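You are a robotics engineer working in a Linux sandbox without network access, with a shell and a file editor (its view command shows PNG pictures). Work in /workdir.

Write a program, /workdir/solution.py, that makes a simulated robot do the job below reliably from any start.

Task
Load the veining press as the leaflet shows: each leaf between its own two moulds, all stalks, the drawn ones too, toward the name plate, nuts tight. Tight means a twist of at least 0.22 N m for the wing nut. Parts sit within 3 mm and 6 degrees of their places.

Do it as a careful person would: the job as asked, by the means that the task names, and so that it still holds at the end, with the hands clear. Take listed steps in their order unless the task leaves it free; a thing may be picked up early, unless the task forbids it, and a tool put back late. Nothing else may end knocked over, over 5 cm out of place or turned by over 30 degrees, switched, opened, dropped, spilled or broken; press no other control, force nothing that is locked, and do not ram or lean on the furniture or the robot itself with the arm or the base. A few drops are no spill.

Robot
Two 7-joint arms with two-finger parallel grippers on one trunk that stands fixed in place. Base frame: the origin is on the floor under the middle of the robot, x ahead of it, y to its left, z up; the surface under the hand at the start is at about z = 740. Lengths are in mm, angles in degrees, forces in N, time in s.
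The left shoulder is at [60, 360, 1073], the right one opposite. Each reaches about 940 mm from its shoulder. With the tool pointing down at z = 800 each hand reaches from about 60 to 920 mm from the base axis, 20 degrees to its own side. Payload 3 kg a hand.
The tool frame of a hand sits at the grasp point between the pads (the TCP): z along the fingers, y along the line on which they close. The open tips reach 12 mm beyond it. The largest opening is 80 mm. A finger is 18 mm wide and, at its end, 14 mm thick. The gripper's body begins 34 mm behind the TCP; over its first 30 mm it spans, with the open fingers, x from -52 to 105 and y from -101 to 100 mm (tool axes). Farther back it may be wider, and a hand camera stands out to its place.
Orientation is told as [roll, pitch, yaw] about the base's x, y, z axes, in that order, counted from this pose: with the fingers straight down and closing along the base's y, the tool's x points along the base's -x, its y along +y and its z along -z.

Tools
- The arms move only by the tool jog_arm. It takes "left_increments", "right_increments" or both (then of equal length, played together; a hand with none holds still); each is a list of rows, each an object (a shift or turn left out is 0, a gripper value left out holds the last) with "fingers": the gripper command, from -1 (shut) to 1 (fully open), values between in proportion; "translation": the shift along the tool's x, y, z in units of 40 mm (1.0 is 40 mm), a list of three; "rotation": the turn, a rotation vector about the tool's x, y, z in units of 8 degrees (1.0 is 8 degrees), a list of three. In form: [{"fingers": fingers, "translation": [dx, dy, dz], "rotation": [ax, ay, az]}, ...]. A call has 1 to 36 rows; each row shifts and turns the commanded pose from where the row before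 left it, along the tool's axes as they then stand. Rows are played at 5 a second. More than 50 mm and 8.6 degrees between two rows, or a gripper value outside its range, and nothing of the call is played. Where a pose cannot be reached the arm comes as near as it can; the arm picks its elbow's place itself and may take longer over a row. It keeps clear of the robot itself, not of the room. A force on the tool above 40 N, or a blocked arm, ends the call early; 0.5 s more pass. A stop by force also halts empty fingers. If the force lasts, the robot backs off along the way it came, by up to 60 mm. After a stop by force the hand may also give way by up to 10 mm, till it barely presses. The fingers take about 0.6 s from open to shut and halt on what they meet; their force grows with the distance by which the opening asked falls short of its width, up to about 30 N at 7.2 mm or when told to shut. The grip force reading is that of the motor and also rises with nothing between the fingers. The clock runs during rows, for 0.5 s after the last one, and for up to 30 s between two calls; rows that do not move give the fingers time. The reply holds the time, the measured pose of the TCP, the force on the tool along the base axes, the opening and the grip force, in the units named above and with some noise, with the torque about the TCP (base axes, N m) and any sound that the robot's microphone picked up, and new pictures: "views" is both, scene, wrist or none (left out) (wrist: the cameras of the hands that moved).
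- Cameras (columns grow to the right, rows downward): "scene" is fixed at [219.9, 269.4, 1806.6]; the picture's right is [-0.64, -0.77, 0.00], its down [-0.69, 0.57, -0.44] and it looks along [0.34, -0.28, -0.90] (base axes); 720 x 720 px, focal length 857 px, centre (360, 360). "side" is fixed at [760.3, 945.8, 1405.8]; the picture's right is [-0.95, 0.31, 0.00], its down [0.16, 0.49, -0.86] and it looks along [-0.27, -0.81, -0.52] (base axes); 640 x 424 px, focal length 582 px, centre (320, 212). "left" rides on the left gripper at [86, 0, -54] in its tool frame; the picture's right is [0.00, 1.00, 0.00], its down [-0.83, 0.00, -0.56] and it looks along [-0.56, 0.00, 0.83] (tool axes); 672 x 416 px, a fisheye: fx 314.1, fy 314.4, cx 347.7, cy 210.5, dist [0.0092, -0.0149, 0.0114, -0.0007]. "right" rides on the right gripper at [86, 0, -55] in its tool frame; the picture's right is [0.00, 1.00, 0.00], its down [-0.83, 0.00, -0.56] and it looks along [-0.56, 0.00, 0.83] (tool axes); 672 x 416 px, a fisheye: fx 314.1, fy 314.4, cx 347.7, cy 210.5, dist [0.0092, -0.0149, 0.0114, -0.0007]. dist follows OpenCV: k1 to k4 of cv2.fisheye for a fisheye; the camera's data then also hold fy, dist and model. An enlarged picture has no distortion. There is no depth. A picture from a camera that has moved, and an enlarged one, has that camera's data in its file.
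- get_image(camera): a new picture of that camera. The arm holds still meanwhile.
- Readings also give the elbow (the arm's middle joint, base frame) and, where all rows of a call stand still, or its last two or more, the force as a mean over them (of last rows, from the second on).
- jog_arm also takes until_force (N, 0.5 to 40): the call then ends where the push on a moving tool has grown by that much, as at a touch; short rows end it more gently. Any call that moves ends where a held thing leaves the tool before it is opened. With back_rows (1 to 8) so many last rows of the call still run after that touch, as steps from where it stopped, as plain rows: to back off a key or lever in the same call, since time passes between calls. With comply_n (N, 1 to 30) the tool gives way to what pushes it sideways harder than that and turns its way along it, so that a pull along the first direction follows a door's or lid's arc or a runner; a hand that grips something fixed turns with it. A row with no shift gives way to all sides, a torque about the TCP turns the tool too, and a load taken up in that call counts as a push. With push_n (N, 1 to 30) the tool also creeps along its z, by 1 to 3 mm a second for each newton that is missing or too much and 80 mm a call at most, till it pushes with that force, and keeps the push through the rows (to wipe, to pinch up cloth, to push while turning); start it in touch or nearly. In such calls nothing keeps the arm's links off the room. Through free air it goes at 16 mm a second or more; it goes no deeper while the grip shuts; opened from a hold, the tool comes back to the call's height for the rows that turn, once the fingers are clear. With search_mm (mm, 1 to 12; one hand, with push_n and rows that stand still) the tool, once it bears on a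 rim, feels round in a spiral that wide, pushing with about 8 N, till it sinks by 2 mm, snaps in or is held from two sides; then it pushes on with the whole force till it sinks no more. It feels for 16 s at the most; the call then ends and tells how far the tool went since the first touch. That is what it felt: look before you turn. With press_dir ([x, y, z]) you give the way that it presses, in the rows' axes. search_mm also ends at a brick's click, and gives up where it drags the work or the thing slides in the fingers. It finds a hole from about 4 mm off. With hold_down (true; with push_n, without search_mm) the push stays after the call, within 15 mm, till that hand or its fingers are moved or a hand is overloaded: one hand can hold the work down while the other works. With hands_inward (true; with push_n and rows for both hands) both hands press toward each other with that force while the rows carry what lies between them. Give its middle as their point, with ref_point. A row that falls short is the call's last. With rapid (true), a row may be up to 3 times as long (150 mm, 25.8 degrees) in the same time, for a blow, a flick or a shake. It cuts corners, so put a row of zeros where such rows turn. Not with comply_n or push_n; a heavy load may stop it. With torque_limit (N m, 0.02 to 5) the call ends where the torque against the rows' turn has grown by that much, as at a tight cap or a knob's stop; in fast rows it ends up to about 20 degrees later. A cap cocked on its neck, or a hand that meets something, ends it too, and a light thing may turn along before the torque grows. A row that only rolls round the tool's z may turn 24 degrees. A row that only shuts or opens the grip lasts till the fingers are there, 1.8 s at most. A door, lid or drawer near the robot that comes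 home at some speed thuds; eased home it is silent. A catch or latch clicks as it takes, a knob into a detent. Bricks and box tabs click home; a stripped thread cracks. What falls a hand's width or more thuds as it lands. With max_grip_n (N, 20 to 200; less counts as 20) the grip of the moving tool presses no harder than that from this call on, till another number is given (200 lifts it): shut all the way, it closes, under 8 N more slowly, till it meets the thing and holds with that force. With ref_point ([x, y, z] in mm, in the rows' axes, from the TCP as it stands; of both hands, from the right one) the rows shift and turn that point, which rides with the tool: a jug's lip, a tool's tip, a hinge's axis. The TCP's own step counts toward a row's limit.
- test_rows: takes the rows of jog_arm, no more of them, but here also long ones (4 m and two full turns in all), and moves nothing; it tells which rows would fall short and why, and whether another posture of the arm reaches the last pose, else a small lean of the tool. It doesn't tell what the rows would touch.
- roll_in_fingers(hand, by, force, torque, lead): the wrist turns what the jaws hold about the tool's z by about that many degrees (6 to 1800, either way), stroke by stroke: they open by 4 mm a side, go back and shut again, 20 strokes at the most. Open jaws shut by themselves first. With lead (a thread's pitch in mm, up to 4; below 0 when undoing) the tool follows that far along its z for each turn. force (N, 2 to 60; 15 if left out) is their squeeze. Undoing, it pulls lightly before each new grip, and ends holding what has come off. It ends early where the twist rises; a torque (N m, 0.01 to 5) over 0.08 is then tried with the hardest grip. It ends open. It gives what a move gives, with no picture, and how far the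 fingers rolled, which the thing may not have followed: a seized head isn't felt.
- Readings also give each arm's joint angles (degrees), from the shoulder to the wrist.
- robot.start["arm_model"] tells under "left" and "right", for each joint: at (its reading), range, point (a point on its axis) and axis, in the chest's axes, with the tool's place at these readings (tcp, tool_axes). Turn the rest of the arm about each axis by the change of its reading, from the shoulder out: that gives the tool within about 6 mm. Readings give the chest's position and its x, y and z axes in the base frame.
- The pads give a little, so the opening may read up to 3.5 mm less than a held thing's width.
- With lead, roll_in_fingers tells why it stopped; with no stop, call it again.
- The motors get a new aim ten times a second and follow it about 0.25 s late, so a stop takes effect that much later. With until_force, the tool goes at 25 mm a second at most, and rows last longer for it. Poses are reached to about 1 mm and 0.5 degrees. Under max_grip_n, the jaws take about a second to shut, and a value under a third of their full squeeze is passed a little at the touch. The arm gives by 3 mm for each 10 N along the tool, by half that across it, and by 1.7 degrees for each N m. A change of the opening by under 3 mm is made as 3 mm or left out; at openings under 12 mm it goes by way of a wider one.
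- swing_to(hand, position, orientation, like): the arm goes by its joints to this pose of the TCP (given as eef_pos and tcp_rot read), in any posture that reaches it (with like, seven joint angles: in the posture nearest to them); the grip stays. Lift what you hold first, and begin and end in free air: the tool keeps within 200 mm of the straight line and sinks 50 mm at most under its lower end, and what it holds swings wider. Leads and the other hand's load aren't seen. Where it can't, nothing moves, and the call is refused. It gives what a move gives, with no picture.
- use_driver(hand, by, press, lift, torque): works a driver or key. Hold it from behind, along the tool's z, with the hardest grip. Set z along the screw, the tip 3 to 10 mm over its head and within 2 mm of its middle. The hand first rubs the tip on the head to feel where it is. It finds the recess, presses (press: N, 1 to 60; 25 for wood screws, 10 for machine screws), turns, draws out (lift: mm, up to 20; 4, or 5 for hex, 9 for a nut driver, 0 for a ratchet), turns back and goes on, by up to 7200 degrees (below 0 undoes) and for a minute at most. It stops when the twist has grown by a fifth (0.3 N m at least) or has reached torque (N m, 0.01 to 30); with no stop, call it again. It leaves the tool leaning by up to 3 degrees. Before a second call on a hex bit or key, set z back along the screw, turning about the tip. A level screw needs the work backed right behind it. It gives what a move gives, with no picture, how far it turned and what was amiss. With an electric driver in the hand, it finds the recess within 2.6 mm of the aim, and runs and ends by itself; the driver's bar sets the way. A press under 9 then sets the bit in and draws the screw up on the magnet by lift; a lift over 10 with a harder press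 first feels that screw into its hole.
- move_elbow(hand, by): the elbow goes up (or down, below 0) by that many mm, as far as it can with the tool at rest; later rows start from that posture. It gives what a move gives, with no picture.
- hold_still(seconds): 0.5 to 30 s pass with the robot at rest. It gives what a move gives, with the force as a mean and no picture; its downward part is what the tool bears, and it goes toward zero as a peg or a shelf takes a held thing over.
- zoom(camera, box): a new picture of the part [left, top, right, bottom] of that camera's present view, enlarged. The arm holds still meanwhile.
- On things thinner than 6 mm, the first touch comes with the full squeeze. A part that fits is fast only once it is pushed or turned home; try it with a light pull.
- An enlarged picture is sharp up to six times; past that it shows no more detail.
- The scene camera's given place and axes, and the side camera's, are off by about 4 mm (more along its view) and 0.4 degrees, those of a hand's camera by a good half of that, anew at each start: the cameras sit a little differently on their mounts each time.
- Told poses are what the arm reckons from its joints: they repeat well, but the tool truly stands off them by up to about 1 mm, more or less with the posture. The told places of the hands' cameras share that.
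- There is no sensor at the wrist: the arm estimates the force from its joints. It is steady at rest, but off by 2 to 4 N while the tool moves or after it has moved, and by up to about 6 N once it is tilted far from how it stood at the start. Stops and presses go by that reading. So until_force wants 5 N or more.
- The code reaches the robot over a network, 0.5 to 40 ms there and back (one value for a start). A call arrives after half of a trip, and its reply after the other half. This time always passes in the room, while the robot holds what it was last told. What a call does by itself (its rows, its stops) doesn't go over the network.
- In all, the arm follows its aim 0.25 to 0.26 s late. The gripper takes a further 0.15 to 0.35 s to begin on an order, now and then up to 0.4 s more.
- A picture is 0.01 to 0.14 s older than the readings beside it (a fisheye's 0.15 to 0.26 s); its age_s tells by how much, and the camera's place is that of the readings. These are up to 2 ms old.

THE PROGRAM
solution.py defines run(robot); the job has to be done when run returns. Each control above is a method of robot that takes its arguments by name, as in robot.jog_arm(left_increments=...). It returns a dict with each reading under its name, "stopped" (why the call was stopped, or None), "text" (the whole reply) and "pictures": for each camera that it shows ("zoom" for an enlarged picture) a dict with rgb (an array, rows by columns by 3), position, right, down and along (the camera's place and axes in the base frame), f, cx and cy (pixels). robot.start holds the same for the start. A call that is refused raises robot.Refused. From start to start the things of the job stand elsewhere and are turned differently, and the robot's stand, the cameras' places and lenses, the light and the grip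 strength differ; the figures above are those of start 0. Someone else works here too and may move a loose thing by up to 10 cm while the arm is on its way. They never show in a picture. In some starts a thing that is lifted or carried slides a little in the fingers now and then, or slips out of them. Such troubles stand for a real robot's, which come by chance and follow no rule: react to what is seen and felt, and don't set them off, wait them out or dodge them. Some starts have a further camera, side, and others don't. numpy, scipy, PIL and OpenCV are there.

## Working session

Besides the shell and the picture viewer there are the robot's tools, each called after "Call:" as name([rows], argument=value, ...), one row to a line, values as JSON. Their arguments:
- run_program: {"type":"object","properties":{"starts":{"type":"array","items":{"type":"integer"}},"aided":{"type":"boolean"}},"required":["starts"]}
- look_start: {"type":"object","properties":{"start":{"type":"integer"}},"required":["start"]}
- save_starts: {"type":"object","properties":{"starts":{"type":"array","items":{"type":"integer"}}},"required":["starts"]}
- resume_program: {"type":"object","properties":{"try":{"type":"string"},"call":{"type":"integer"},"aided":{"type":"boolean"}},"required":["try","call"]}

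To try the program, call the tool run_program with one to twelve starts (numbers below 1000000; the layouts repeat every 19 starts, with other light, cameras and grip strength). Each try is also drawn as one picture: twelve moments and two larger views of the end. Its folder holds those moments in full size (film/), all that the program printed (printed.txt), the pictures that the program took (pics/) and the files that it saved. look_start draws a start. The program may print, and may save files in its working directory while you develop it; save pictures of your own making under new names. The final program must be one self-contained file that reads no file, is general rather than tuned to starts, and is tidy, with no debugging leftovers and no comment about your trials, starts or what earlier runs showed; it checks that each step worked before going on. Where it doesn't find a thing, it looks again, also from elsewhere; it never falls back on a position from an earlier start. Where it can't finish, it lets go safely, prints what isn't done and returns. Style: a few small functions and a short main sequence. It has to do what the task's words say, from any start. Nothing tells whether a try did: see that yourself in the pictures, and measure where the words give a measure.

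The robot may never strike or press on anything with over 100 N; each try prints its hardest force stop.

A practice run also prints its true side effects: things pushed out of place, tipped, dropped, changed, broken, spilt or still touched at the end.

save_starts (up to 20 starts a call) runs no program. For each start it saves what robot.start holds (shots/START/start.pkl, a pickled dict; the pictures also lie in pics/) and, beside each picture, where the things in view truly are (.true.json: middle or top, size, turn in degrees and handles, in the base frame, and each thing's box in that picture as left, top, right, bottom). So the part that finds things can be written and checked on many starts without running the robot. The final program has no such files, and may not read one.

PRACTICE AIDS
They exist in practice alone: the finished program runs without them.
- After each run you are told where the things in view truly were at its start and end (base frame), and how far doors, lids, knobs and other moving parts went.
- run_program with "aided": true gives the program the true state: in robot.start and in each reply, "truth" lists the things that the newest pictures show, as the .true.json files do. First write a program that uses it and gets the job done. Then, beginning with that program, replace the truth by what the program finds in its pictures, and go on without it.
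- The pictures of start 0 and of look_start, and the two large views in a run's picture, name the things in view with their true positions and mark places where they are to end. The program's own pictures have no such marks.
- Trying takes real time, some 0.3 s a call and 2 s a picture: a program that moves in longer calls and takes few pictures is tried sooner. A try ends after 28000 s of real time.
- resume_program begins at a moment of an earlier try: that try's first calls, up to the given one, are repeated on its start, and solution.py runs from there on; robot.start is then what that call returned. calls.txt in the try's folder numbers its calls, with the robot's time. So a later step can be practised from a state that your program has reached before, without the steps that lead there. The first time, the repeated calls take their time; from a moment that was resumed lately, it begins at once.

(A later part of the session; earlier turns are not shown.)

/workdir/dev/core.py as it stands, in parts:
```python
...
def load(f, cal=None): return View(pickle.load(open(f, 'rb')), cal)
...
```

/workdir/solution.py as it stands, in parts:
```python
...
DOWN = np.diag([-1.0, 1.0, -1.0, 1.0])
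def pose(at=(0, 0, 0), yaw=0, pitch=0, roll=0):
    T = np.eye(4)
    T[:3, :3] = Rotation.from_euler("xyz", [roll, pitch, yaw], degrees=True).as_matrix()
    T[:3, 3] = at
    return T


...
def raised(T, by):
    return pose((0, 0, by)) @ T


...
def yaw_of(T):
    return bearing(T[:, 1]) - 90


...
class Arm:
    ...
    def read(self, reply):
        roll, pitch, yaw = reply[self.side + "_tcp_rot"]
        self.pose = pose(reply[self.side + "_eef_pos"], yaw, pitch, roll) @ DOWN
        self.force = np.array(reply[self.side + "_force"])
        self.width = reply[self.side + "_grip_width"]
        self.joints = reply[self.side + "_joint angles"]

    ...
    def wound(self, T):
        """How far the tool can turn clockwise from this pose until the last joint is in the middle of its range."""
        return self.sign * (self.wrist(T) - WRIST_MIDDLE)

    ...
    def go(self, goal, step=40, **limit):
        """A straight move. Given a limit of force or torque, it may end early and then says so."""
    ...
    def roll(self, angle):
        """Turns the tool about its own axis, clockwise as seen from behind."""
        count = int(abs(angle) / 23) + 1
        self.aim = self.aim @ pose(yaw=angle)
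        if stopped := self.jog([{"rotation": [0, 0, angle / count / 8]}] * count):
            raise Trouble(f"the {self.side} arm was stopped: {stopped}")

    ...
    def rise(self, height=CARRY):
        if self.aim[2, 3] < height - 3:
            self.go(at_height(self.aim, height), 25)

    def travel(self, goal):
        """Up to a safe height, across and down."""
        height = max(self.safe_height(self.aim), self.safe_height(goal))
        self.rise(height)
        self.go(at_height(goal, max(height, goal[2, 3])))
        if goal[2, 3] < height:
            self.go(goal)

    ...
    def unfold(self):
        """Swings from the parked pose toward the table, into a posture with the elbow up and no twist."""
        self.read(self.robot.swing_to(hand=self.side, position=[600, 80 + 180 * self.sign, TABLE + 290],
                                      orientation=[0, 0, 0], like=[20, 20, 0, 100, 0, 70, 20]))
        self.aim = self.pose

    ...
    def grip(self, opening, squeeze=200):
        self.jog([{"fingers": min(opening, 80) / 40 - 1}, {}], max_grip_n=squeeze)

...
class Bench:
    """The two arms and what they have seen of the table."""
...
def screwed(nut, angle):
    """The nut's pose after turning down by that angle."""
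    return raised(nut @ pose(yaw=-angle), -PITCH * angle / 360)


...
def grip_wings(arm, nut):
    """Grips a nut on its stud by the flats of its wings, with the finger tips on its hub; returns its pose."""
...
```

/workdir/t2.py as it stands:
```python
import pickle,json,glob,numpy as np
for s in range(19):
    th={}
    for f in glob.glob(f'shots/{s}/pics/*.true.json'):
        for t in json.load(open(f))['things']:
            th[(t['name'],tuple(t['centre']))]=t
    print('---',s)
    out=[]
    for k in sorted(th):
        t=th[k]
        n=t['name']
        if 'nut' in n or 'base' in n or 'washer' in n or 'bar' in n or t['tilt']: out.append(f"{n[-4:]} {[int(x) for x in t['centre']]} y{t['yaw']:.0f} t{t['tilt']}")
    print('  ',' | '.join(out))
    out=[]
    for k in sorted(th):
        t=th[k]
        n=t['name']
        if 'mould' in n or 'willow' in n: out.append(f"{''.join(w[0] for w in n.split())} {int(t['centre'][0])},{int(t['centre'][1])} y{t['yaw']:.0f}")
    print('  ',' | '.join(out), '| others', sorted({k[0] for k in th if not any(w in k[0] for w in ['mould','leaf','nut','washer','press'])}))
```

Call:
run_program(starts=[204,205,206,207,208,209,210,211])

```text
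start 204: the program ran to its end; ended at 1643 s after 1051 calls; force stops 0; side effects: none; picture: runs/063_start204/film.png
truly, at the start (base frame, mm): veining press base middle [540.0, -7.0, 789.0], turned 71.0 degrees; blue lower mould middle [584.0, 268.0, 745.0], turned -97.0 degrees; wired rose leaf middle [680.0, -44.0, 755.0], turned -90.0 degrees; blue upper mould middle [669.0, -164.0, 745.0], turned -95.0 degrees; yellow lower mould middle [682.0, 251.0, 745.0], turned -88.0 degrees; wired round leaf middle [680.0, 104.0, 755.0], turned -90.0 degrees; yellow upper mould middle [463.0, -194.0, 745.0], turned -76.0 degrees; red lower mould middle [419.0, 250.0, 745.0], turned -58.0 degrees; wired willow leaf middle [680.0, 30.0, 755.0], turned -90.0 degrees; red upper mould middle [563.0, -233.0, 745.0], turned -91.0 degrees; press bar middle [762.0, 37.0, 746.0], turned -92.0 degrees; washer middle [760.0, 285.0, 757.0], turned -87.0 degrees; washer middle [757.0, -150.0, 757.0], turned -91.0 degrees; wing nut middle [763.0, 224.0, 759.0], turned -87.0 degrees; wing nut middle [744.0, -214.0, 754.0], turned 83.0 degrees; red rose pick middle [677.0, -477.0, 769.0], turned -90.0 degrees
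truly, at the end (base frame, mm): veining press base middle [540.0, -7.0, 789.0], turned 72.0 degrees; blue lower mould middle [539.0, -8.0, 763.0], turned 72.0 degrees; wired rose leaf middle [559.0, -14.0, 766.0], turned 71.0 degrees; blue upper mould middle [539.0, -8.0, 773.0], turned 72.0 degrees; yellow lower mould middle [540.0, -7.0, 783.0], turned 72.0 degrees; wired round leaf middle [559.0, -13.0, 786.0], turned 72.0 degrees; yellow upper mould middle [540.0, -7.0, 793.0], turned 72.0 degrees; red lower mould middle [540.0, -7.0, 802.0], turned 72.0 degrees; wired willow leaf middle [559.0, -13.0, 805.0], turned 72.0 degrees; red upper mould middle [541.0, -6.0, 812.0], turned 72.0 degrees; press bar middle [540.0, -7.0, 823.0], turned -109.0 degrees; washer middle [524.0, -56.0, 830.0], turned -151.0 degrees; washer middle [557.0, 42.0, 830.0], turned -17.0 degrees; wing nut middle [523.0, -56.0, 842.0], turned -180.0 degrees; wing nut middle [556.0, 42.0, 842.0], turned -144.0 degrees; wreath arc middle [505.0, -595.0, 751.0], turned 0.0 degrees

start 205: the program ran to its end; ended at 2225 s after 1490 calls; force stops 1, the hardest at 40 N; side effects: none; picture: runs/063_start205/film.png
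truly, at the start (base frame, mm): veining press base middle [393.0, 113.0, 789.0], turned -169.0 degrees; blue lower mould middle [570.0, 210.0, 745.0], turned -100.0 degrees; wired rose leaf middle [675.0, 17.0, 755.0], turned -91.0 degrees; blue upper mould middle [682.0, -189.0, 745.0], turned -90.0 degrees; yellow lower mould middle [682.0, 333.0, 745.0], turned -90.0 degrees; wired round leaf middle [678.0, 165.0, 755.0], turned -91.0 degrees; yellow upper mould middle [485.0, -160.0, 745.0], turned -84.0 degrees; red lower mould middle [429.0, 320.0, 745.0], turned -99.0 degrees; wired willow leaf middle [676.0, 91.0, 755.0], turned -91.0 degrees; red upper mould middle [598.0, -128.0, 745.0], turned -96.0 degrees; press bar middle [760.0, 85.0, 746.0], turned -96.0 degrees; washer middle [765.0, 301.0, 757.0], turned -91.0 degrees; washer middle [754.0, -96.0, 757.0], turned -93.0 degrees; wing nut middle [752.0, 264.0, 753.0], turned 161.0 degrees; wing nut middle [751.0, -157.0, 759.0], turned -93.0 degrees; cork block middle [694.0, 91.0, 747.0], turned -91.0 degrees
truly, at the end (base frame, mm): veining press base middle [394.0, 114.0, 789.0], turned -168.0 degrees; blue lower mould middle [395.0, 115.0, 763.0], turned -168.0 degrees; wired rose leaf middle [391.0, 133.0, 766.0], turned -168.0 degrees; blue upper mould middle [393.0, 114.0, 773.0], turned -168.0 degrees; yellow lower mould middle [395.0, 114.0, 783.0], turned -168.0 degrees; wired round leaf middle [391.0, 134.0, 786.0], turned -168.0 degrees; yellow upper mould middle [393.0, 114.0, 793.0], turned -169.0 degrees; red lower mould middle [394.0, 114.0, 802.0], turned -169.0 degrees; wired willow leaf middle [391.0, 132.0, 805.0], turned -169.0 degrees; red upper mould middle [394.0, 115.0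, 812.0], turned -169.0 degrees; press bar middle [394.0, 115.0, 823.0], turned -168.0 degrees; washer middle [445.0, 125.0, 830.0], turned -158.0 degrees; washer middle [343.0, 104.0, 830.0], turned -30.0 degrees; wing nut middle [343.0, 104.0, 842.0], turned 4.0 degrees; wing nut middle [445.0, 125.0, 842.0], turned -164.0 degrees; wreath arc middle [505.0, -545.0, 751.0], turned 0.0 degrees
Setback: the blue mould has been moved
Setback: the left arm was stopped: stopped in row 4 (left hand): the held thing left the tool; the commanded pose is now the measured one
Setback: the wing nut is not in the fingers
Setback: the wing nut does not go onto the studs

start 206: the program ran to its end; ended at 1450 s after 979 calls; force stops 0; side effects: none; picture: runs/063_start206/film.png
truly, at the start (base frame, mm): veining press base middle [461.0, 181.0, 789.0], turned 179.0 degrees; blue lower mould middle [571.0, 356.0, 745.0], turned -108.0 degrees; wired rose leaf middle [680.0, 106.0, 755.0], turned -90.0 degrees; blue upper mould middle [679.0, -16.0, 745.0], turned -94.0 degrees; yellow lower mould middle [694.0, 395.0, 745.0], turned -94.0 degrees; wired round leaf middle [680.0, 254.0, 755.0], turned -90.0 degrees; yellow upper mould middle [477.0, -39.0, 745.0], turned -103.0 degrees; red lower mould middle [452.0, 371.0, 745.0], turned -114.0 degrees; wired willow leaf middle [680.0, 180.0, 755.0], turned -90.0 degrees; red upper mould middle [580.0, 24.0, 745.0], turned -78.0 degrees; press bar middle [757.0, 135.0, 746.0], turned -88.0 degrees; washer middle [763.0, 450.0, 757.0], turned -89.0 degrees; washer middle [751.0, 21.0, 757.0], turned -89.0 degrees; wing nut middle [763.0, 389.0, 759.0], turned -89.0 degrees; wing nut middle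 [752.0, -40.0, 759.0], turned -89.0 degrees; red rose pick middle [677.0, -327.0, 769.0], turned -90.0 degrees
truly, at the end (base frame, mm): veining press base middle [461.0, 181.0, 789.0], turned 179.0 degrees; blue lower mould middle [462.0, 181.0, 763.0], turned 179.0 degrees; wired rose leaf middle [462.0, 201.0, 766.0], turned 179.0 degrees; blue upper mould middle [462.0, 182.0, 773.0], turned 179.0 degrees; yellow lower mould middle [462.0, 181.0, 783.0], turned 180.0 degrees; wired round leaf middle [462.0, 201.0, 786.0], turned 180.0 degrees; yellow upper mould middle [461.0, 181.0, 793.0], turned 179.0 degrees; red lower mould middle [461.0, 182.0, 803.0], turned 179.0 degrees; wired willow leaf middle [461.0, 201.0, 806.0], turned 179.0 degrees; red upper mould middle [462.0, 182.0, 813.0], turned 179.0 degrees; press bar middle [461.0, 182.0, 823.0], turned -1.0 degrees; washer middle [514.0, 181.0, 830.0], turned -132.0 degrees; washer middle [410.0, 182.0, 830.0], turned -134.0 degrees; wing nut middle [513.0, 181.0, 842.0], turned -122.0 degrees; wing nut middle [409.0, 182.0, 842.0], turned 46.0 degrees; wreath arc middle [505.0, -445.0, 751.0], turned 0.0 degrees

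start 207: the program ran to its end; ended at 1654 s after 1118 calls; force stops 0; side effects: none; picture: runs/063_start207/film.png
truly, at the start (base frame, mm): veining press base middle [508.0, 44.0, 789.0], turned -143.0 degrees; blue lower mould middle [651.0, 305.0, 745.0], turned -101.0 degrees; wired rose leaf middle [695.0, 24.0, 755.0], turned -80.0 degrees; blue upper mould middle [735.0, -174.0, 745.0], turned -105.0 degrees; yellow lower mould middle [736.0, 317.0, 745.0], turned -89.0 degrees; wired round leaf middle [670.0, 170.0, 755.0], turned -80.0 degrees; yellow upper mould middle [547.0, -152.0, 745.0], turned -94.0 degrees; red lower mould middle [420.0, 267.0, 745.0], turned -68.0 degrees; wired willow leaf middle [683.0, 97.0, 755.0], turned -80.0 degrees; red upper mould middle [637.0, -154.0, 745.0], turned -98.0 degrees; press bar middle [813.0, 113.0, 746.0], turned -86.0 degrees; washer middle [804.0, 309.0, 757.0], turned -88.0 degrees; washer middle [816.0, -84.0, 757.0], turned -90.0 degrees; wing nut middle [808.0, 264.0, 755.0], turned 83.0 degrees; wing nut middle [816.0, -145.0, 759.0], turned -90.0 degrees; red rose pick middle [727.0, -427.0, 769.0], turned -90.0 degrees
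truly, at the end (base frame, mm): veining press base middle [507.0, 45.0, 789.0], turned -144.0 degrees; blue lower mould middle [508.0, 45.0, 763.0], turned -144.0 degrees; wired rose leaf middle [496.0, 60.0, 766.0], turned -144.0 degrees; blue upper mould middle [507.0, 45.0, 773.0], turned -144.0 degrees; yellow lower mould middle [507.0, 45.0, 783.0], turned -144.0 degrees; wired round leaf middle [496.0, 60.0, 786.0], turned -144.0 degrees; yellow upper mould middle [507.0, 45.0, 793.0], turned -144.0 degrees; red lower mould middle [507.0, 44.0, 802.0], turned -144.0 degrees; wired willow leaf middle [496.0, 59.0, 805.0], turned -143.0 degrees; red upper mould middle [507.0, 45.0, 812.0], turned -144.0 degrees; press bar middle [508.0, 45.0, 823.0], turned -144.0 degrees; washer middle [549.0, 76.0, 830.0], turned -151.0 degrees; washer middle [465.0, 14.0, 830.0], turned -28.0 degrees; wing nut middle [465.0, 14.0, 842.0], turned 172.0 degrees; wing nut middle [549.0, 75.0, 842.0], turned -12.0 degrees; wreath arc middle [555.0, -545.0, 751.0], turned 0.0 degrees
Setback: the fingers are blocked

start 208: the program ran to its end; ended at 1448 s after 991 calls; force stops 0; side effects: none; picture: runs/063_start208/film.png
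truly, at the start (base frame, mm): veining press base middle [386.0, 148.0, 789.0], turned -13.0 degrees; blue lower mould middle [615.0, 276.0, 745.0], turned -85.0 degrees; wired rose leaf middle [626.0, 10.0, 755.0], turned -103.0 degrees; blue upper mould middle [693.0, -128.0, 745.0], turned -96.0 degrees; yellow lower mould middle [699.0, 297.0, 745.0], turned -86.0 degrees; wired round leaf middle [658.0, 154.0, 755.0], turned -103.0 degrees; yellow upper mould middle [373.0, -74.0, 745.0], turned -73.0 degrees; red lower mould middle [476.0, 300.0, 745.0], turned -63.0 degrees; wired willow leaf middle [642.0, 82.0, 755.0], turned -103.0 degrees; red upper mould middle [541.0, -162.0, 745.0], turned -69.0 degrees; press bar middle [759.0, 92.0, 746.0], turned -87.0 degrees; washer middle [766.0, 316.0, 757.0], turned -90.0 degrees; washer middle [766.0, -84.0, 757.0], turned -90.0 degrees; wing nut middle [766.0, 255.0, 759.0], turned -90.0 degrees; wing nut middle [766.0, -145.0, 759.0], turned -90.0 degrees; red rose pick middle [677.0, -427.0, 769.0], turned -90.0 degrees
truly, at the end (base frame, mm): veining press base middle [387.0, 148.0, 789.0], turned -12.0 degrees; blue lower mould middle [387.0, 148.0, 763.0], turned -13.0 degrees; wired rose leaf middle [383.0, 129.0, 766.0], turned -13.0 degrees; blue upper mould middle [387.0, 148.0, 773.0], turned -13.0 degrees; yellow lower mould middle [387.0, 148.0, 783.0], turned -12.0 degrees; wired round leaf middle [383.0, 129.0, 786.0], turned -13.0 degrees; yellow upper mould middle [387.0, 148.0, 793.0], turned -12.0 degrees; red lower mould middle [387.0, 148.0, 802.0], turned -12.0 degrees; wired willow leaf middle [383.0, 130.0, 805.0], turned -12.0 degrees; red upper mould middle [387.0, 148.0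, 812.0], turned -12.0 degrees; press bar middle [387.0, 148.0, 823.0], turned -12.0 degrees; washer middle [336.0, 159.0, 830.0], turned -108.0 degrees; washer middle [437.0, 137.0, 830.0], turned -17.0 degrees; wing nut middle [336.0, 159.0, 842.0], turned 176.0 degrees; wing nut middle [438.0, 137.0, 842.0], turned 20.0 degrees; wreath arc middle [505.0, -545.0, 751.0], turned 0.0 degrees

start 209: the program ran to its end; ended at 1638 s after 1103 calls; force stops 0; side effects: none; picture: runs/063_start209/film.png
truly, at the start (base frame, mm): veining press base middle [546.0, 26.0, 789.0], turned 16.0 degrees; blue lower mould middle [617.0, 183.0, 745.0], turned -91.0 degrees; wired rose leaf middle [703.0, -50.0, 755.0], turned -94.0 degrees; blue upper mould middle [718.0, -238.0, 745.0], turned -92.0 degrees; yellow lower mould middle [724.0, 222.0, 745.0], turned 89.0 degrees; wired round leaf middle [713.0, 98.0, 755.0], turned -94.0 degrees; yellow upper mould middle [542.0, -169.0, 745.0], turned -89.0 degrees; red lower mould middle [534.0, 273.0, 745.0], turned -94.0 degrees; wired willow leaf middle [708.0, 24.0, 755.0], turned -94.0 degrees; red upper mould middle [639.0, -199.0, 745.0], turned -94.0 degrees; press bar middle [814.0, -20.0, 746.0], turned -89.0 degrees; washer middle [798.0, 283.0, 757.0], turned -95.0 degrees; washer middle [808.0, -161.0, 757.0], turned -100.0 degrees; wing nut middle [793.0, 222.0, 759.0], turned -95.0 degrees; wing nut middle [798.0, -221.0, 759.0], turned -100.0 degrees; red rose pick middle [727.0, -477.0, 769.0], turned -90.0 degrees
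truly, at the end (base frame, mm): veining press base middle [546.0, 26.0, 789.0], turned 16.0 degrees; blue lower mould middle [545.0, 26.0, 763.0], turned 16.0 degrees; wired rose leaf middle [551.0, 7.0, 766.0], turned 16.0 degrees; blue upper mould middle [547.0, 25.0, 773.0], turned 16.0 degrees; yellow lower mould middle [547.0, 25.0, 783.0], turned 16.0 degrees; wired round leaf middle [552.0, 6.0, 786.0], turned 15.0 degrees; yellow upper mould middle [546.0, 25.0, 793.0], turned 16.0 degrees; red lower mould middle [546.0, 25.0, 802.0], turned 16.0 degrees; wired willow leaf middle [551.0, 7.0, 805.0], turned 15.0 degrees; red upper mould middle [546.0, 25.0, 812.0], turned 16.0 degrees; press bar middle [546.0, 26.0, 823.0], turned -164.0 degrees; washer middle [496.0, 11.0, 830.0], turned -147.0 degrees; washer middle [596.0, 40.0, 830.0], turned -27.0 degrees; wing nut middle [496.0, 11.0, 842.0], turned -176.0 degrees; wing nut middle [596.0, 40.0, 842.0], turned 0.0 degrees; wreath arc middle [555.0, -595.0, 751.0], turned 0.0 degrees
Setback: the left arm was stopped: stopped in row 5 (left hand): the held thing left the tool; the commanded pose is now the measured one
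Setback: the fingers miss the wings of the nut

start 210: the program ran to its end; ended at 1696 s after 1158 calls; force stops 0; side effects: none; picture: runs/063_start210/film.png
truly, at the start (base frame, mm): veining press base middle [530.0, 234.0, 789.0], turned 125.0 degrees; blue lower mould middle [591.0, 466.0, 745.0], turned -89.0 degrees; wired rose leaf middle [680.0, 156.0, 755.0], turned -90.0 degrees; blue upper mould middle [678.0, -39.0, 745.0], turned -82.0 degrees; yellow lower mould middle [667.0, 432.0, 745.0], turned -88.0 degrees; wired round leaf middle [680.0, 304.0, 755.0], turned -90.0 degrees; yellow upper mould middle [445.0, 9.0, 745.0], turned -57.0 degrees; red lower mould middle [488.0, 487.0, 745.0], turned -73.0 degrees; wired willow leaf middle [680.0, 230.0, 755.0], turned -90.0 degrees; red upper mould middle [572.0, 49.0, 745.0], turned -92.0 degrees; press bar middle [757.0, 250.0, 746.0], turned -90.0 degrees; washer middle [747.0, 462.0, 757.0], turned -82.0 degrees; washer middle [761.0, 47.0, 757.0], turned -88.0 degrees; wing nut middle [756.0, 402.0, 759.0], turned -82.0 degrees; wing nut middle [741.0, -6.0, 750.0], turned -93.0 degrees; red rose pick middle [677.0, -277.0, 769.0], turned -90.0 degrees
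truly, at the end (base frame, mm): veining press base middle [530.0, 234.0, 789.0], turned 125.0 degrees; blue lower mould middle [530.0, 235.0, 763.0], turned 125.0 degrees; wired rose leaf middle [546.0, 245.0, 766.0], turned 125.0 degrees; blue upper mould middle [530.0, 234.0, 773.0], turned 124.0 degrees; yellow lower mould middle [531.0, 234.0, 783.0], turned 125.0 degrees; wired round leaf middle [547.0, 245.0, 786.0], turned 125.0 degrees; yellow upper mould middle [530.0, 234.0, 793.0], turned 125.0 degrees; red lower mould middle [530.0, 234.0, 802.0], turned 125.0 degrees; wired willow leaf middle [546.0, 245.0, 805.0], turned 125.0 degrees; red upper mould middle [530.0, 234.0, 812.0], turned 125.0 degrees; press bar middle [530.0, 234.0, 823.0], turned -55.0 degrees; washer middle [501.0, 278.0, 830.0], turned -128.0 degrees; washer middle [559.0, 192.0, 830.0], turned -129.0 degrees; wing nut middle [560.0, 192.0, 842.0], turned -153.0 degrees; wing nut middle [500.0, 277.0, 842.0], turned 43.0 degrees; wreath arc middle [505.0, -395.0, 751.0], turned 0.0 degrees
Setback: the blue mould has slipped in the fingers

start 211: the program ran to its end; ended at 1643 s after 1118 calls; force stops 0; side effects: none; picture: runs/063_start211/film.png
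truly, at the start (base frame, mm): veining press base middle [500.0, 162.0, 789.0], turned -6.0 degrees; blue lower mould middle [641.0, 365.0, 745.0], turned -89.0 degrees; wired rose leaf middle [773.0, 54.0, 755.0], turned -86.0 degrees; blue upper mould middle [778.0, -69.0, 745.0], turned -84.0 degrees; yellow lower mould middle [782.0, 357.0, 745.0], turned -81.0 degrees; wired round leaf middle [764.0, 202.0, 755.0], turned -86.0 degrees; yellow upper mould middle [527.0, -26.0, 745.0], turned -101.0 degrees; red lower mould middle [547.0, 317.0, 745.0], turned -85.0 degrees; wired willow leaf middle [768.0, 128.0, 755.0], turned -86.0 degrees; red upper mould middle [649.0, -65.0, 745.0], turned -103.0 degrees; press bar middle [684.0, 129.0, 746.0], turned -90.0 degrees; washer middle [867.0, 343.0, 757.0], turned -91.0 degrees; washer middle [856.0, -46.0, 757.0], turned -86.0 degrees; wing nut middle [842.0, 282.0, 750.0], turned -96.0 degrees; wing nut middle [861.0, -107.0, 759.0], turned -86.0 degrees; red rose pick middle [777.0, -377.0, 769.0], turned -90.0 degrees
truly, at the end (base frame, mm): veining press base middle [499.0, 162.0, 789.0], turned -6.0 degrees; blue lower mould middle [500.0, 162.0, 763.0], turned -6.0 degrees; wired rose leaf middle [498.0, 143.0, 766.0], turned -6.0 degrees; blue upper mould middle [499.0, 162.0, 773.0], turned -6.0 degrees; yellow lower mould middle [499.0, 161.0, 783.0], turned -6.0 degrees; wired round leaf middle [497.0, 141.0, 786.0], turned -7.0 degrees; yellow upper mould middle [499.0, 162.0, 793.0], turned -7.0 degrees; red lower mould middle [499.0, 161.0, 802.0], turned -6.0 degrees; wired willow leaf middle [497.0, 142.0, 805.0], turned -6.0 degrees; red upper mould middle [499.0, 161.0, 812.0], turned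 -7.0 degrees; press bar middle [499.0, 161.0, 823.0], turned -7.0 degrees; washer middle [448.0, 167.0, 830.0], turned -139.0 degrees; washer middle [551.0, 156.0, 830.0], turned -34.0 degrees; wing nut middle [551.0, 156.0, 842.0], turned -149.0 degrees; wing nut middle [447.0, 168.0, 842.0], turned 9.0 degrees; wreath arc middle [605.0, -495.0, 751.0], turned 0.0 degrees
Setback: the fingers miss the wings of the nut
```

```bash
cd /workdir && cp solution.py dev/final_v1.py && cp -r src dev/src_v1 && tail -3 runs/063_start206/calls.txt && cat > /tmp/t.py <<'EOF'

def run(robot):
    robot.start.setdefault("pictures", {})
    import pickle
    S = pickle.load(open('/workdir/shots/0/start.pkl', 'rb'))
    for side in ("left", "right"):
        robot.start["pictures"][side] = robot.get_image(camera=side)["pictures"][side]
    robot.start["arm_model"] = S["arm_model"]
    bench = Bench(robot)
    arm = bench.arms[0]
    arm.unfold()
    for x, y, yaw in NUTS:
        nut = pose((x, y, 831), yaw)
        arm.grip(14)
        hold = min((nut @ pose((0, 0, 22), yaw) @ DOWN for yaw in (0, 180)), key=lambda T: abs(arm.wound(T) - 60))
        arm.travel(raised(hold, 40))
        try: grip_wings(arm, nut)
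        except Trouble as t: print(t)
        t0 = robot.hold_still(seconds=1)["left_ft_torque"][2]
        out = []
        for k in range(12):
            arm.roll(-2.5)
            r = robot.hold_still(seconds=0.5)
            out.append(f"{r['left_ft_torque'][2] - t0:.2f}/{r['left_grip_width']}")
        print("undoing, torque/width per 2.5 deg:", *out)
        arm.grip(14); arm.rise()
NUTS = [(513, 181, -122), (409, 182, 46)]
EOF
cat dev/final_v1.py /tmp/t.py > solution.py; ls shots | head -3
```

```text
977 1442.3 s jog_arm
978 1443.4 s jog_arm
979 1449.7 s jog_arm
0
1
10
```

Call:
resume_program(try="063_start206", call=979)

```text
start 206: the program ran to its end; ended at 1521 s after 67 calls; force stops 0; side effects: none; picture: runs/064_start206/film.png
truly, at the start (base frame, mm): veining press base middle [461.0, 181.0, 789.0], turned 179.0 degrees; blue lower mould middle [571.0, 356.0, 745.0], turned -108.0 degrees; wired rose leaf middle [680.0, 106.0, 755.0], turned -90.0 degrees; blue upper mould middle [679.0, -16.0, 745.0], turned -94.0 degrees; yellow lower mould middle [694.0, 395.0, 745.0], turned -94.0 degrees; wired round leaf middle [680.0, 254.0, 755.0], turned -90.0 degrees; yellow upper mould middle [477.0, -39.0, 745.0], turned -103.0 degrees; red lower mould middle [452.0, 371.0, 745.0], turned -114.0 degrees; wired willow leaf middle [680.0, 180.0, 755.0], turned -90.0 degrees; red upper mould middle [580.0, 24.0, 745.0], turned -78.0 degrees; press bar middle [757.0, 135.0, 746.0], turned -88.0 degrees; washer middle [763.0, 450.0, 757.0], turned -89.0 degrees; washer middle [751.0, 21.0, 757.0], turned -89.0 degrees; wing nut middle [763.0, 389.0, 759.0], turned -89.0 degrees; wing nut middle [752.0, -40.0, 759.0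], turned -89.0 degrees; red rose pick middle [677.0, -327.0, 769.0], turned -90.0 degrees
truly, at the end (base frame, mm): veining press base middle [461.0, 181.0, 789.0], turned 179.0 degrees; blue lower mould middle [462.0, 181.0, 763.0], turned 179.0 degrees; wired rose leaf middle [462.0, 201.0, 766.0], turned 179.0 degrees; blue upper mould middle [462.0, 182.0, 773.0], turned 179.0 degrees; yellow lower mould middle [462.0, 181.0, 783.0], turned 180.0 degrees; wired round leaf middle [462.0, 201.0, 786.0], turned 180.0 degrees; yellow upper mould middle [461.0, 181.0, 793.0], turned 179.0 degrees; red lower mould middle [461.0, 182.0, 803.0], turned 180.0 degrees; wired willow leaf middle [461.0, 201.0, 806.0], turned 179.0 degrees; red upper mould middle [462.0, 182.0, 813.0], turned 179.0 degrees; press bar middle [461.0, 182.0, 824.0], turned -1.0 degrees; washer middle [514.0, 181.0, 831.0], turned -131.0 degrees; washer middle [410.0, 182.0, 831.0], turned -134.0 degrees; wing nut middle [513.0, 181.0, 842.0], turned -94.0 degrees; wing nut middle [409.0, 182.0, 842.0], turned 74.0 degrees; cork block middle [662.0, 179.0, 747.0], turned -90.0 degrees
undoing, torque/width per 2.5 deg: -0.37/3.3 -0.46/3.4 -0.54/3.4 -0.47/3.4 -0.41/3.4 -0.45/3.4 -0.41/3.4 -0.39/3.4 -0.48/3.4 -0.45/3.4 -0.36/3.3 -0.42/3.3
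undoing, torque/width per 2.5 deg: -0.35/3.4 -0.42/3.4 -0.47/3.4 -0.44/3.4 -0.34/3.4 -0.45/3.4 -0.40/3.4 -0.43/3.4 -0.46/3.4 -0.37/3.4 -0.37/3.4 -0.54/3.4
```

```bash
cd /workdir && python - <<'EOF'
s=open('/tmp/t.py').read()
a=s.index('    for x, y, yaw in NUTS')
s=s[:a]+'''    def sweep(label, step, n):
        t0 = robot.hold_still(seconds=1)["left_ft_torque"][2]
        out = []
        for k in range(n):
            arm.roll(step)
            out.append(f"{robot.hold_still(seconds=0.5)['left_ft_torque'][2]:.2f}")
        print(label, f"rest {t0:.2f}:", *out)
    nut = pose((513, 181, 831), -122)
    arm.grip(14)
    hold = min((nut @ pose((0, 0, 22), yaw) @ DOWN for yaw in (0, 180)), key=lambda T: abs(arm.wound(T) - 60))
    arm.travel(raised(hold, 40))
    sweep("air cw", 5, 4); sweep("air ccw", -5, 4)
    for k in range(3):
        grip_wings(arm, nut)
        sweep("undo", -15, 12)
        arm.grip(14); arm.go(raised(arm.aim, 15)); arm.roll(180)
        nut = screwed(nut, -180)
'''
open('/tmp/t2.py','w').write(s)
EOF
cat dev/final_v1.py /tmp/t2.py > solution.py
```

```text
(no output)
```

Call:
resume_program(try="063_start206", call=979)

```text
start 206: the program crashed; ended at 1514 s after 57 calls; force stops 0; side effects: none; picture: runs/065_start206/film.png
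truly, at the start (base frame, mm): veining press base middle [461.0, 181.0, 789.0], turned 179.0 degrees; blue lower mould middle [571.0, 356.0, 745.0], turned -108.0 degrees; wired rose leaf middle [680.0, 106.0, 755.0], turned -90.0 degrees; blue upper mould middle [679.0, -16.0, 745.0], turned -94.0 degrees; yellow lower mould middle [694.0, 395.0, 745.0], turned -94.0 degrees; wired round leaf middle [680.0, 254.0, 755.0], turned -90.0 degrees; yellow upper mould middle [477.0, -39.0, 745.0], turned -103.0 degrees; red lower mould middle [452.0, 371.0, 745.0], turned -114.0 degrees; wired willow leaf middle [680.0, 180.0, 755.0], turned -90.0 degrees; red upper mould middle [580.0, 24.0, 745.0], turned -78.0 degrees; press bar middle [757.0, 135.0, 746.0], turned -88.0 degrees; washer middle [763.0, 450.0, 757.0], turned -89.0 degrees; washer middle [751.0, 21.0, 757.0], turned -89.0 degrees; wing nut middle [763.0, 389.0, 759.0], turned -89.0 degrees; wing nut middle [752.0, -40.0, 759.0], turned -89.0 degrees; red rose pick middle [677.0, -327.0, 769.0], turned -90.0 degrees
truly, at the end (base frame, mm): veining press base middle [461.0, 182.0, 789.0], turned -180.0 degrees; blue lower mould middle [462.0, 182.0, 763.0], turned 180.0 degrees; wired rose leaf middle [461.0, 202.0, 766.0], turned 180.0 degrees; blue upper mould middle [461.0, 183.0, 773.0], turned 180.0 degrees; yellow lower mould middle [461.0, 182.0, 783.0], turned -179.0 degrees; wired round leaf middle [461.0, 202.0, 786.0], turned -180.0 degrees; yellow upper mould middle [461.0, 182.0, 793.0], turned 180.0 degrees; red lower mould middle [461.0, 183.0, 803.0], turned -180.0 degrees; wired willow leaf middle [461.0, 202.0, 806.0], turned -180.0 degrees; red upper mould middle [461.0, 183.0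, 813.0], turned 180.0 degrees; press bar middle [461.0, 183.0, 824.0], turned 0.0 degrees; washer middle [513.0, 183.0, 831.0], turned -131.0 degrees; washer middle [409.0, 183.0, 830.0], turned -133.0 degrees; wing nut middle [513.0, 182.0, 842.0], turned -34.0 degrees; wing nut middle [409.0, 182.0, 842.0], turned 47.0 degrees; cork block middle [662.0, 179.0, 747.0], turned -90.0 degrees
air cw rest 0.00: -0.03 -0.08 0.07 -0.01
air ccw rest -0.01: 0.03 0.01 -0.02 0.03
undo rest 0.00: -0.27 -0.22 -0.16 -0.20 -0.09 -0.09 -0.15 -0.12 -0.13 -0.13 -0.13 -0.12
Traceback (most recent call last):
  File "solution.py", line 1364, in run
    grip_wings(arm, nut)
    ~~~~~~~~~~^^^^^^^^^^
  File "solution.py", line 1275, in grip_wings
    raise Trouble("the fingers miss the wings of the nut")
<run_path>.Trouble: the fingers miss the wings of the nut
```

```bash
cd /workdir && python - <<'EOF'
s=open('/tmp/t.py').read()
a=s.index('    for x, y, yaw in NUTS')
s=s[:a]+'''    def sweep(label, step, n):
        out = []
        for k in range(n):
            arm.roll(step)
            r = robot.hold_still(seconds=0.5)
            out.append((yaw_of(arm.pose), r['left_ft_torque'][2], r['left_grip_width']))
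            if label != "air" and r['left_grip_width'] > 5.5: break
        print(label, *["%.0f:%.2f/%.1f" % tuple(np.mean(out[i:i + 4], 0)) for i in range(0, len(out), 4)])
    for x, y, yaw in [(513, 181, -122), (409, 182, 46)]:
        nut = pose((x, y, 831), yaw)
        arm.grip(14)
        hold = min((nut @ pose((0, 0, 22), yaw) @ DOWN for yaw in (0, 180)), key=lambda T: abs(arm.wound(T) + 40))
        arm.travel(raised(hold, 40))
        sweep("air", 2.5, 8); sweep("air", -2.5, 8)
        arm.go(raised(hold, 15)); arm.go(raised(hold, 1.5), 3); arm.grip(0)
        print("gripped at", round(yaw_of(arm.pose)))
        sweep("undo", -2.5, 48)
        sweep("tighten", 2.5, 56)
        arm.grip(14); arm.rise()
'''
open('/tmp/t2.py','w').write(s)
EOF
cat dev/final_v1.py /tmp/t2.py > solution.py
```

```text
(no output)
```

Call:
resume_program(try="063_start206", call=979)

```text
start 206: the program ran to its end; ended at 1869 s after 471 calls; force stops 0; side effects: none; picture: runs/066_start206/film.png
truly, at the start (base frame, mm): veining press base middle [461.0, 181.0, 789.0], turned 179.0 degrees; blue lower mould middle [571.0, 356.0, 745.0], turned -108.0 degrees; wired rose leaf middle [680.0, 106.0, 755.0], turned -90.0 degrees; blue upper mould middle [679.0, -16.0, 745.0], turned -94.0 degrees; yellow lower mould middle [694.0, 395.0, 745.0], turned -94.0 degrees; wired round leaf middle [680.0, 254.0, 755.0], turned -90.0 degrees; yellow upper mould middle [477.0, -39.0, 745.0], turned -103.0 degrees; red lower mould middle [452.0, 371.0, 745.0], turned -114.0 degrees; wired willow leaf middle [680.0, 180.0, 755.0], turned -90.0 degrees; red upper mould middle [580.0, 24.0, 745.0], turned -78.0 degrees; press bar middle [757.0, 135.0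, 746.0], turned -88.0 degrees; washer middle [763.0, 450.0, 757.0], turned -89.0 degrees; washer middle [751.0, 21.0, 757.0], turned -89.0 degrees; wing nut middle [763.0, 389.0, 759.0], turned -89.0 degrees; wing nut middle [752.0, -40.0, 759.0], turned -89.0 degrees; red rose pick middle [677.0, -327.0, 769.0], turned -90.0 degrees
truly, at the end (base frame, mm): veining press base middle [461.0, 181.0, 789.0], turned 179.0 degrees; blue lower mould middle [462.0, 181.0, 763.0], turned 179.0 degrees; wired rose leaf middle [462.0, 201.0, 766.0], turned 179.0 degrees; blue upper mould middle [461.0, 182.0, 773.0], turned 179.0 degrees; yellow lower mould middle [461.0, 181.0, 783.0], turned 180.0 degrees; wired round leaf middle [461.0, 201.0, 786.0], turned 179.0 degrees; yellow upper mould middle [461.0, 181.0, 793.0], turned 179.0 degrees; red lower mould middle [461.0, 181.0, 803.0], turned 179.0 degrees; wired willow leaf middle [461.0, 201.0, 806.0], turned 179.0 degrees; red upper mould middle [462.0, 182.0, 813.0], turned 179.0 degrees; press bar middle [461.0, 182.0, 824.0], turned -1.0 degrees; washer middle [513.0, 181.0, 830.0], turned -132.0 degrees; washer middle [409.0, 182.0, 830.0], turned -134.0 degrees; wing nut middle [513.0, 181.0, 842.0], turned -115.0 degrees; wing nut middle [409.0, 182.0, 842.0], turned 51.0 degrees; cork block middle [662.0, 179.0, 747.0], turned -90.0 degrees
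air -128:-0.02/15.0 -139:-0.01/15.0
air -136:0.00/15.0 -126:-0.01/15.0
gripped at -122
undo -116:-0.23/3.4 -106:-0.24/3.4 -96:-0.23/3.3 -86:-0.20/3.3 -76:-0.17/3.3 -66:-0.13/3.3 -56:-0.08/3.3 -46:-0.15/3.2 -36:-0.12/3.2 -26:-0.04/3.2 -16:-0.01/3.2 -6:-0.11/3.2
tighten -8:0.02/3.2 -18:0.08/3.2 -28:0.08/3.2 -38:0.13/3.2 -48:0.13/3.3 -58:0.21/3.3 -68:0.14/3.3 -78:0.25/3.3 -88:0.30/3.4 -98:0.33/3.4 -108:0.35/4.1 -118:0.36/4.9 -124:0.40/5.6
air -140:-0.03/13.6 -150:-0.01/13.6
air -148:-0.07/13.6 -138:-0.03/13.6
gripped at -134
undo -128:-0.23/3.4 -118:-0.21/3.4 -108:-0.23/3.3 -98:-0.16/3.3 -88:-0.21/3.3 -78:-0.19/3.3 -68:-0.14/3.2 -58:-0.14/3.2 -48:-0.08/3.2 -38:-0.05/3.2 -28:-0.06/3.2 -18:-0.07/3.2
tighten -20:0.07/3.2 -30:0.09/3.2 -40:0.10/3.2 -50:0.12/3.2 -60:0.11/3.3 -70:0.17/3.3 -80:0.23/3.3 -90:0.22/3.3 -100:0.28/3.4 -110:0.27/3.4 -120:0.36/4.0 -129:0.31/4.6 -137:0.34/5.5
```

```bash
cd /workdir && grep -h "run_down" runs/05[0-8]*/printed.txt | sed 's/.*strokes//' | awk 'NR%2' | head -24 | paste - - ; cat > solution.py <<'EOF'
def run(robot):
    rows = [{"fingers": -1}] + [{}] * 8
    r = robot.jog_arm(left_increments=rows, right_increments=rows)
    print(r["left_gripper_force"], r["right_gripper_force"], r["left_grip_width"])
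    raise SystemExit(1)
EOF
```

```text
 ['8.5/1.3']	 ['7.0/0.6']
 ['6.5/0.6']	 ['3.5/0.4', '4.2/0.4', '5.0/0.5', '6.7/0.6']
 ['6.1/0.5']	 ['6.4/0.8']
 ['5.7/0.8']	 ['6.5/0.8']
 ['3.3/0.3', '3.3/0.5', '3.5/0.5', '5.3/0.7']	 ['6.6/0.6']
 ['3.3/0.5', '3.3/0.5', '3.3/0.6', '5.2/1.0']	 ['6.3/1.0']
 ['3.0/0.5', '3.0/0.5', '3.0/0.5', '6.0/0.9']	 ['6.4/0.9']
 ['6.3/0.9']	 ['6.3/0.8']
 ['5.2/0.7']	 ['6.4/0.9']
 ['3.5/0.2', '4.0/0.3', '4.7/0.2', '5.9/0.4']	 ['6.9/0.2']
 ['3.4/0.2', '3.6/0.3', '4.4/0.5', '5.4/0.5']	 ['5.8/0.3']
 ['3.2/0.5', '3.4/0.5', '4.4/0.6', '5.0/0.5']	 ['6.8/0.4']
```

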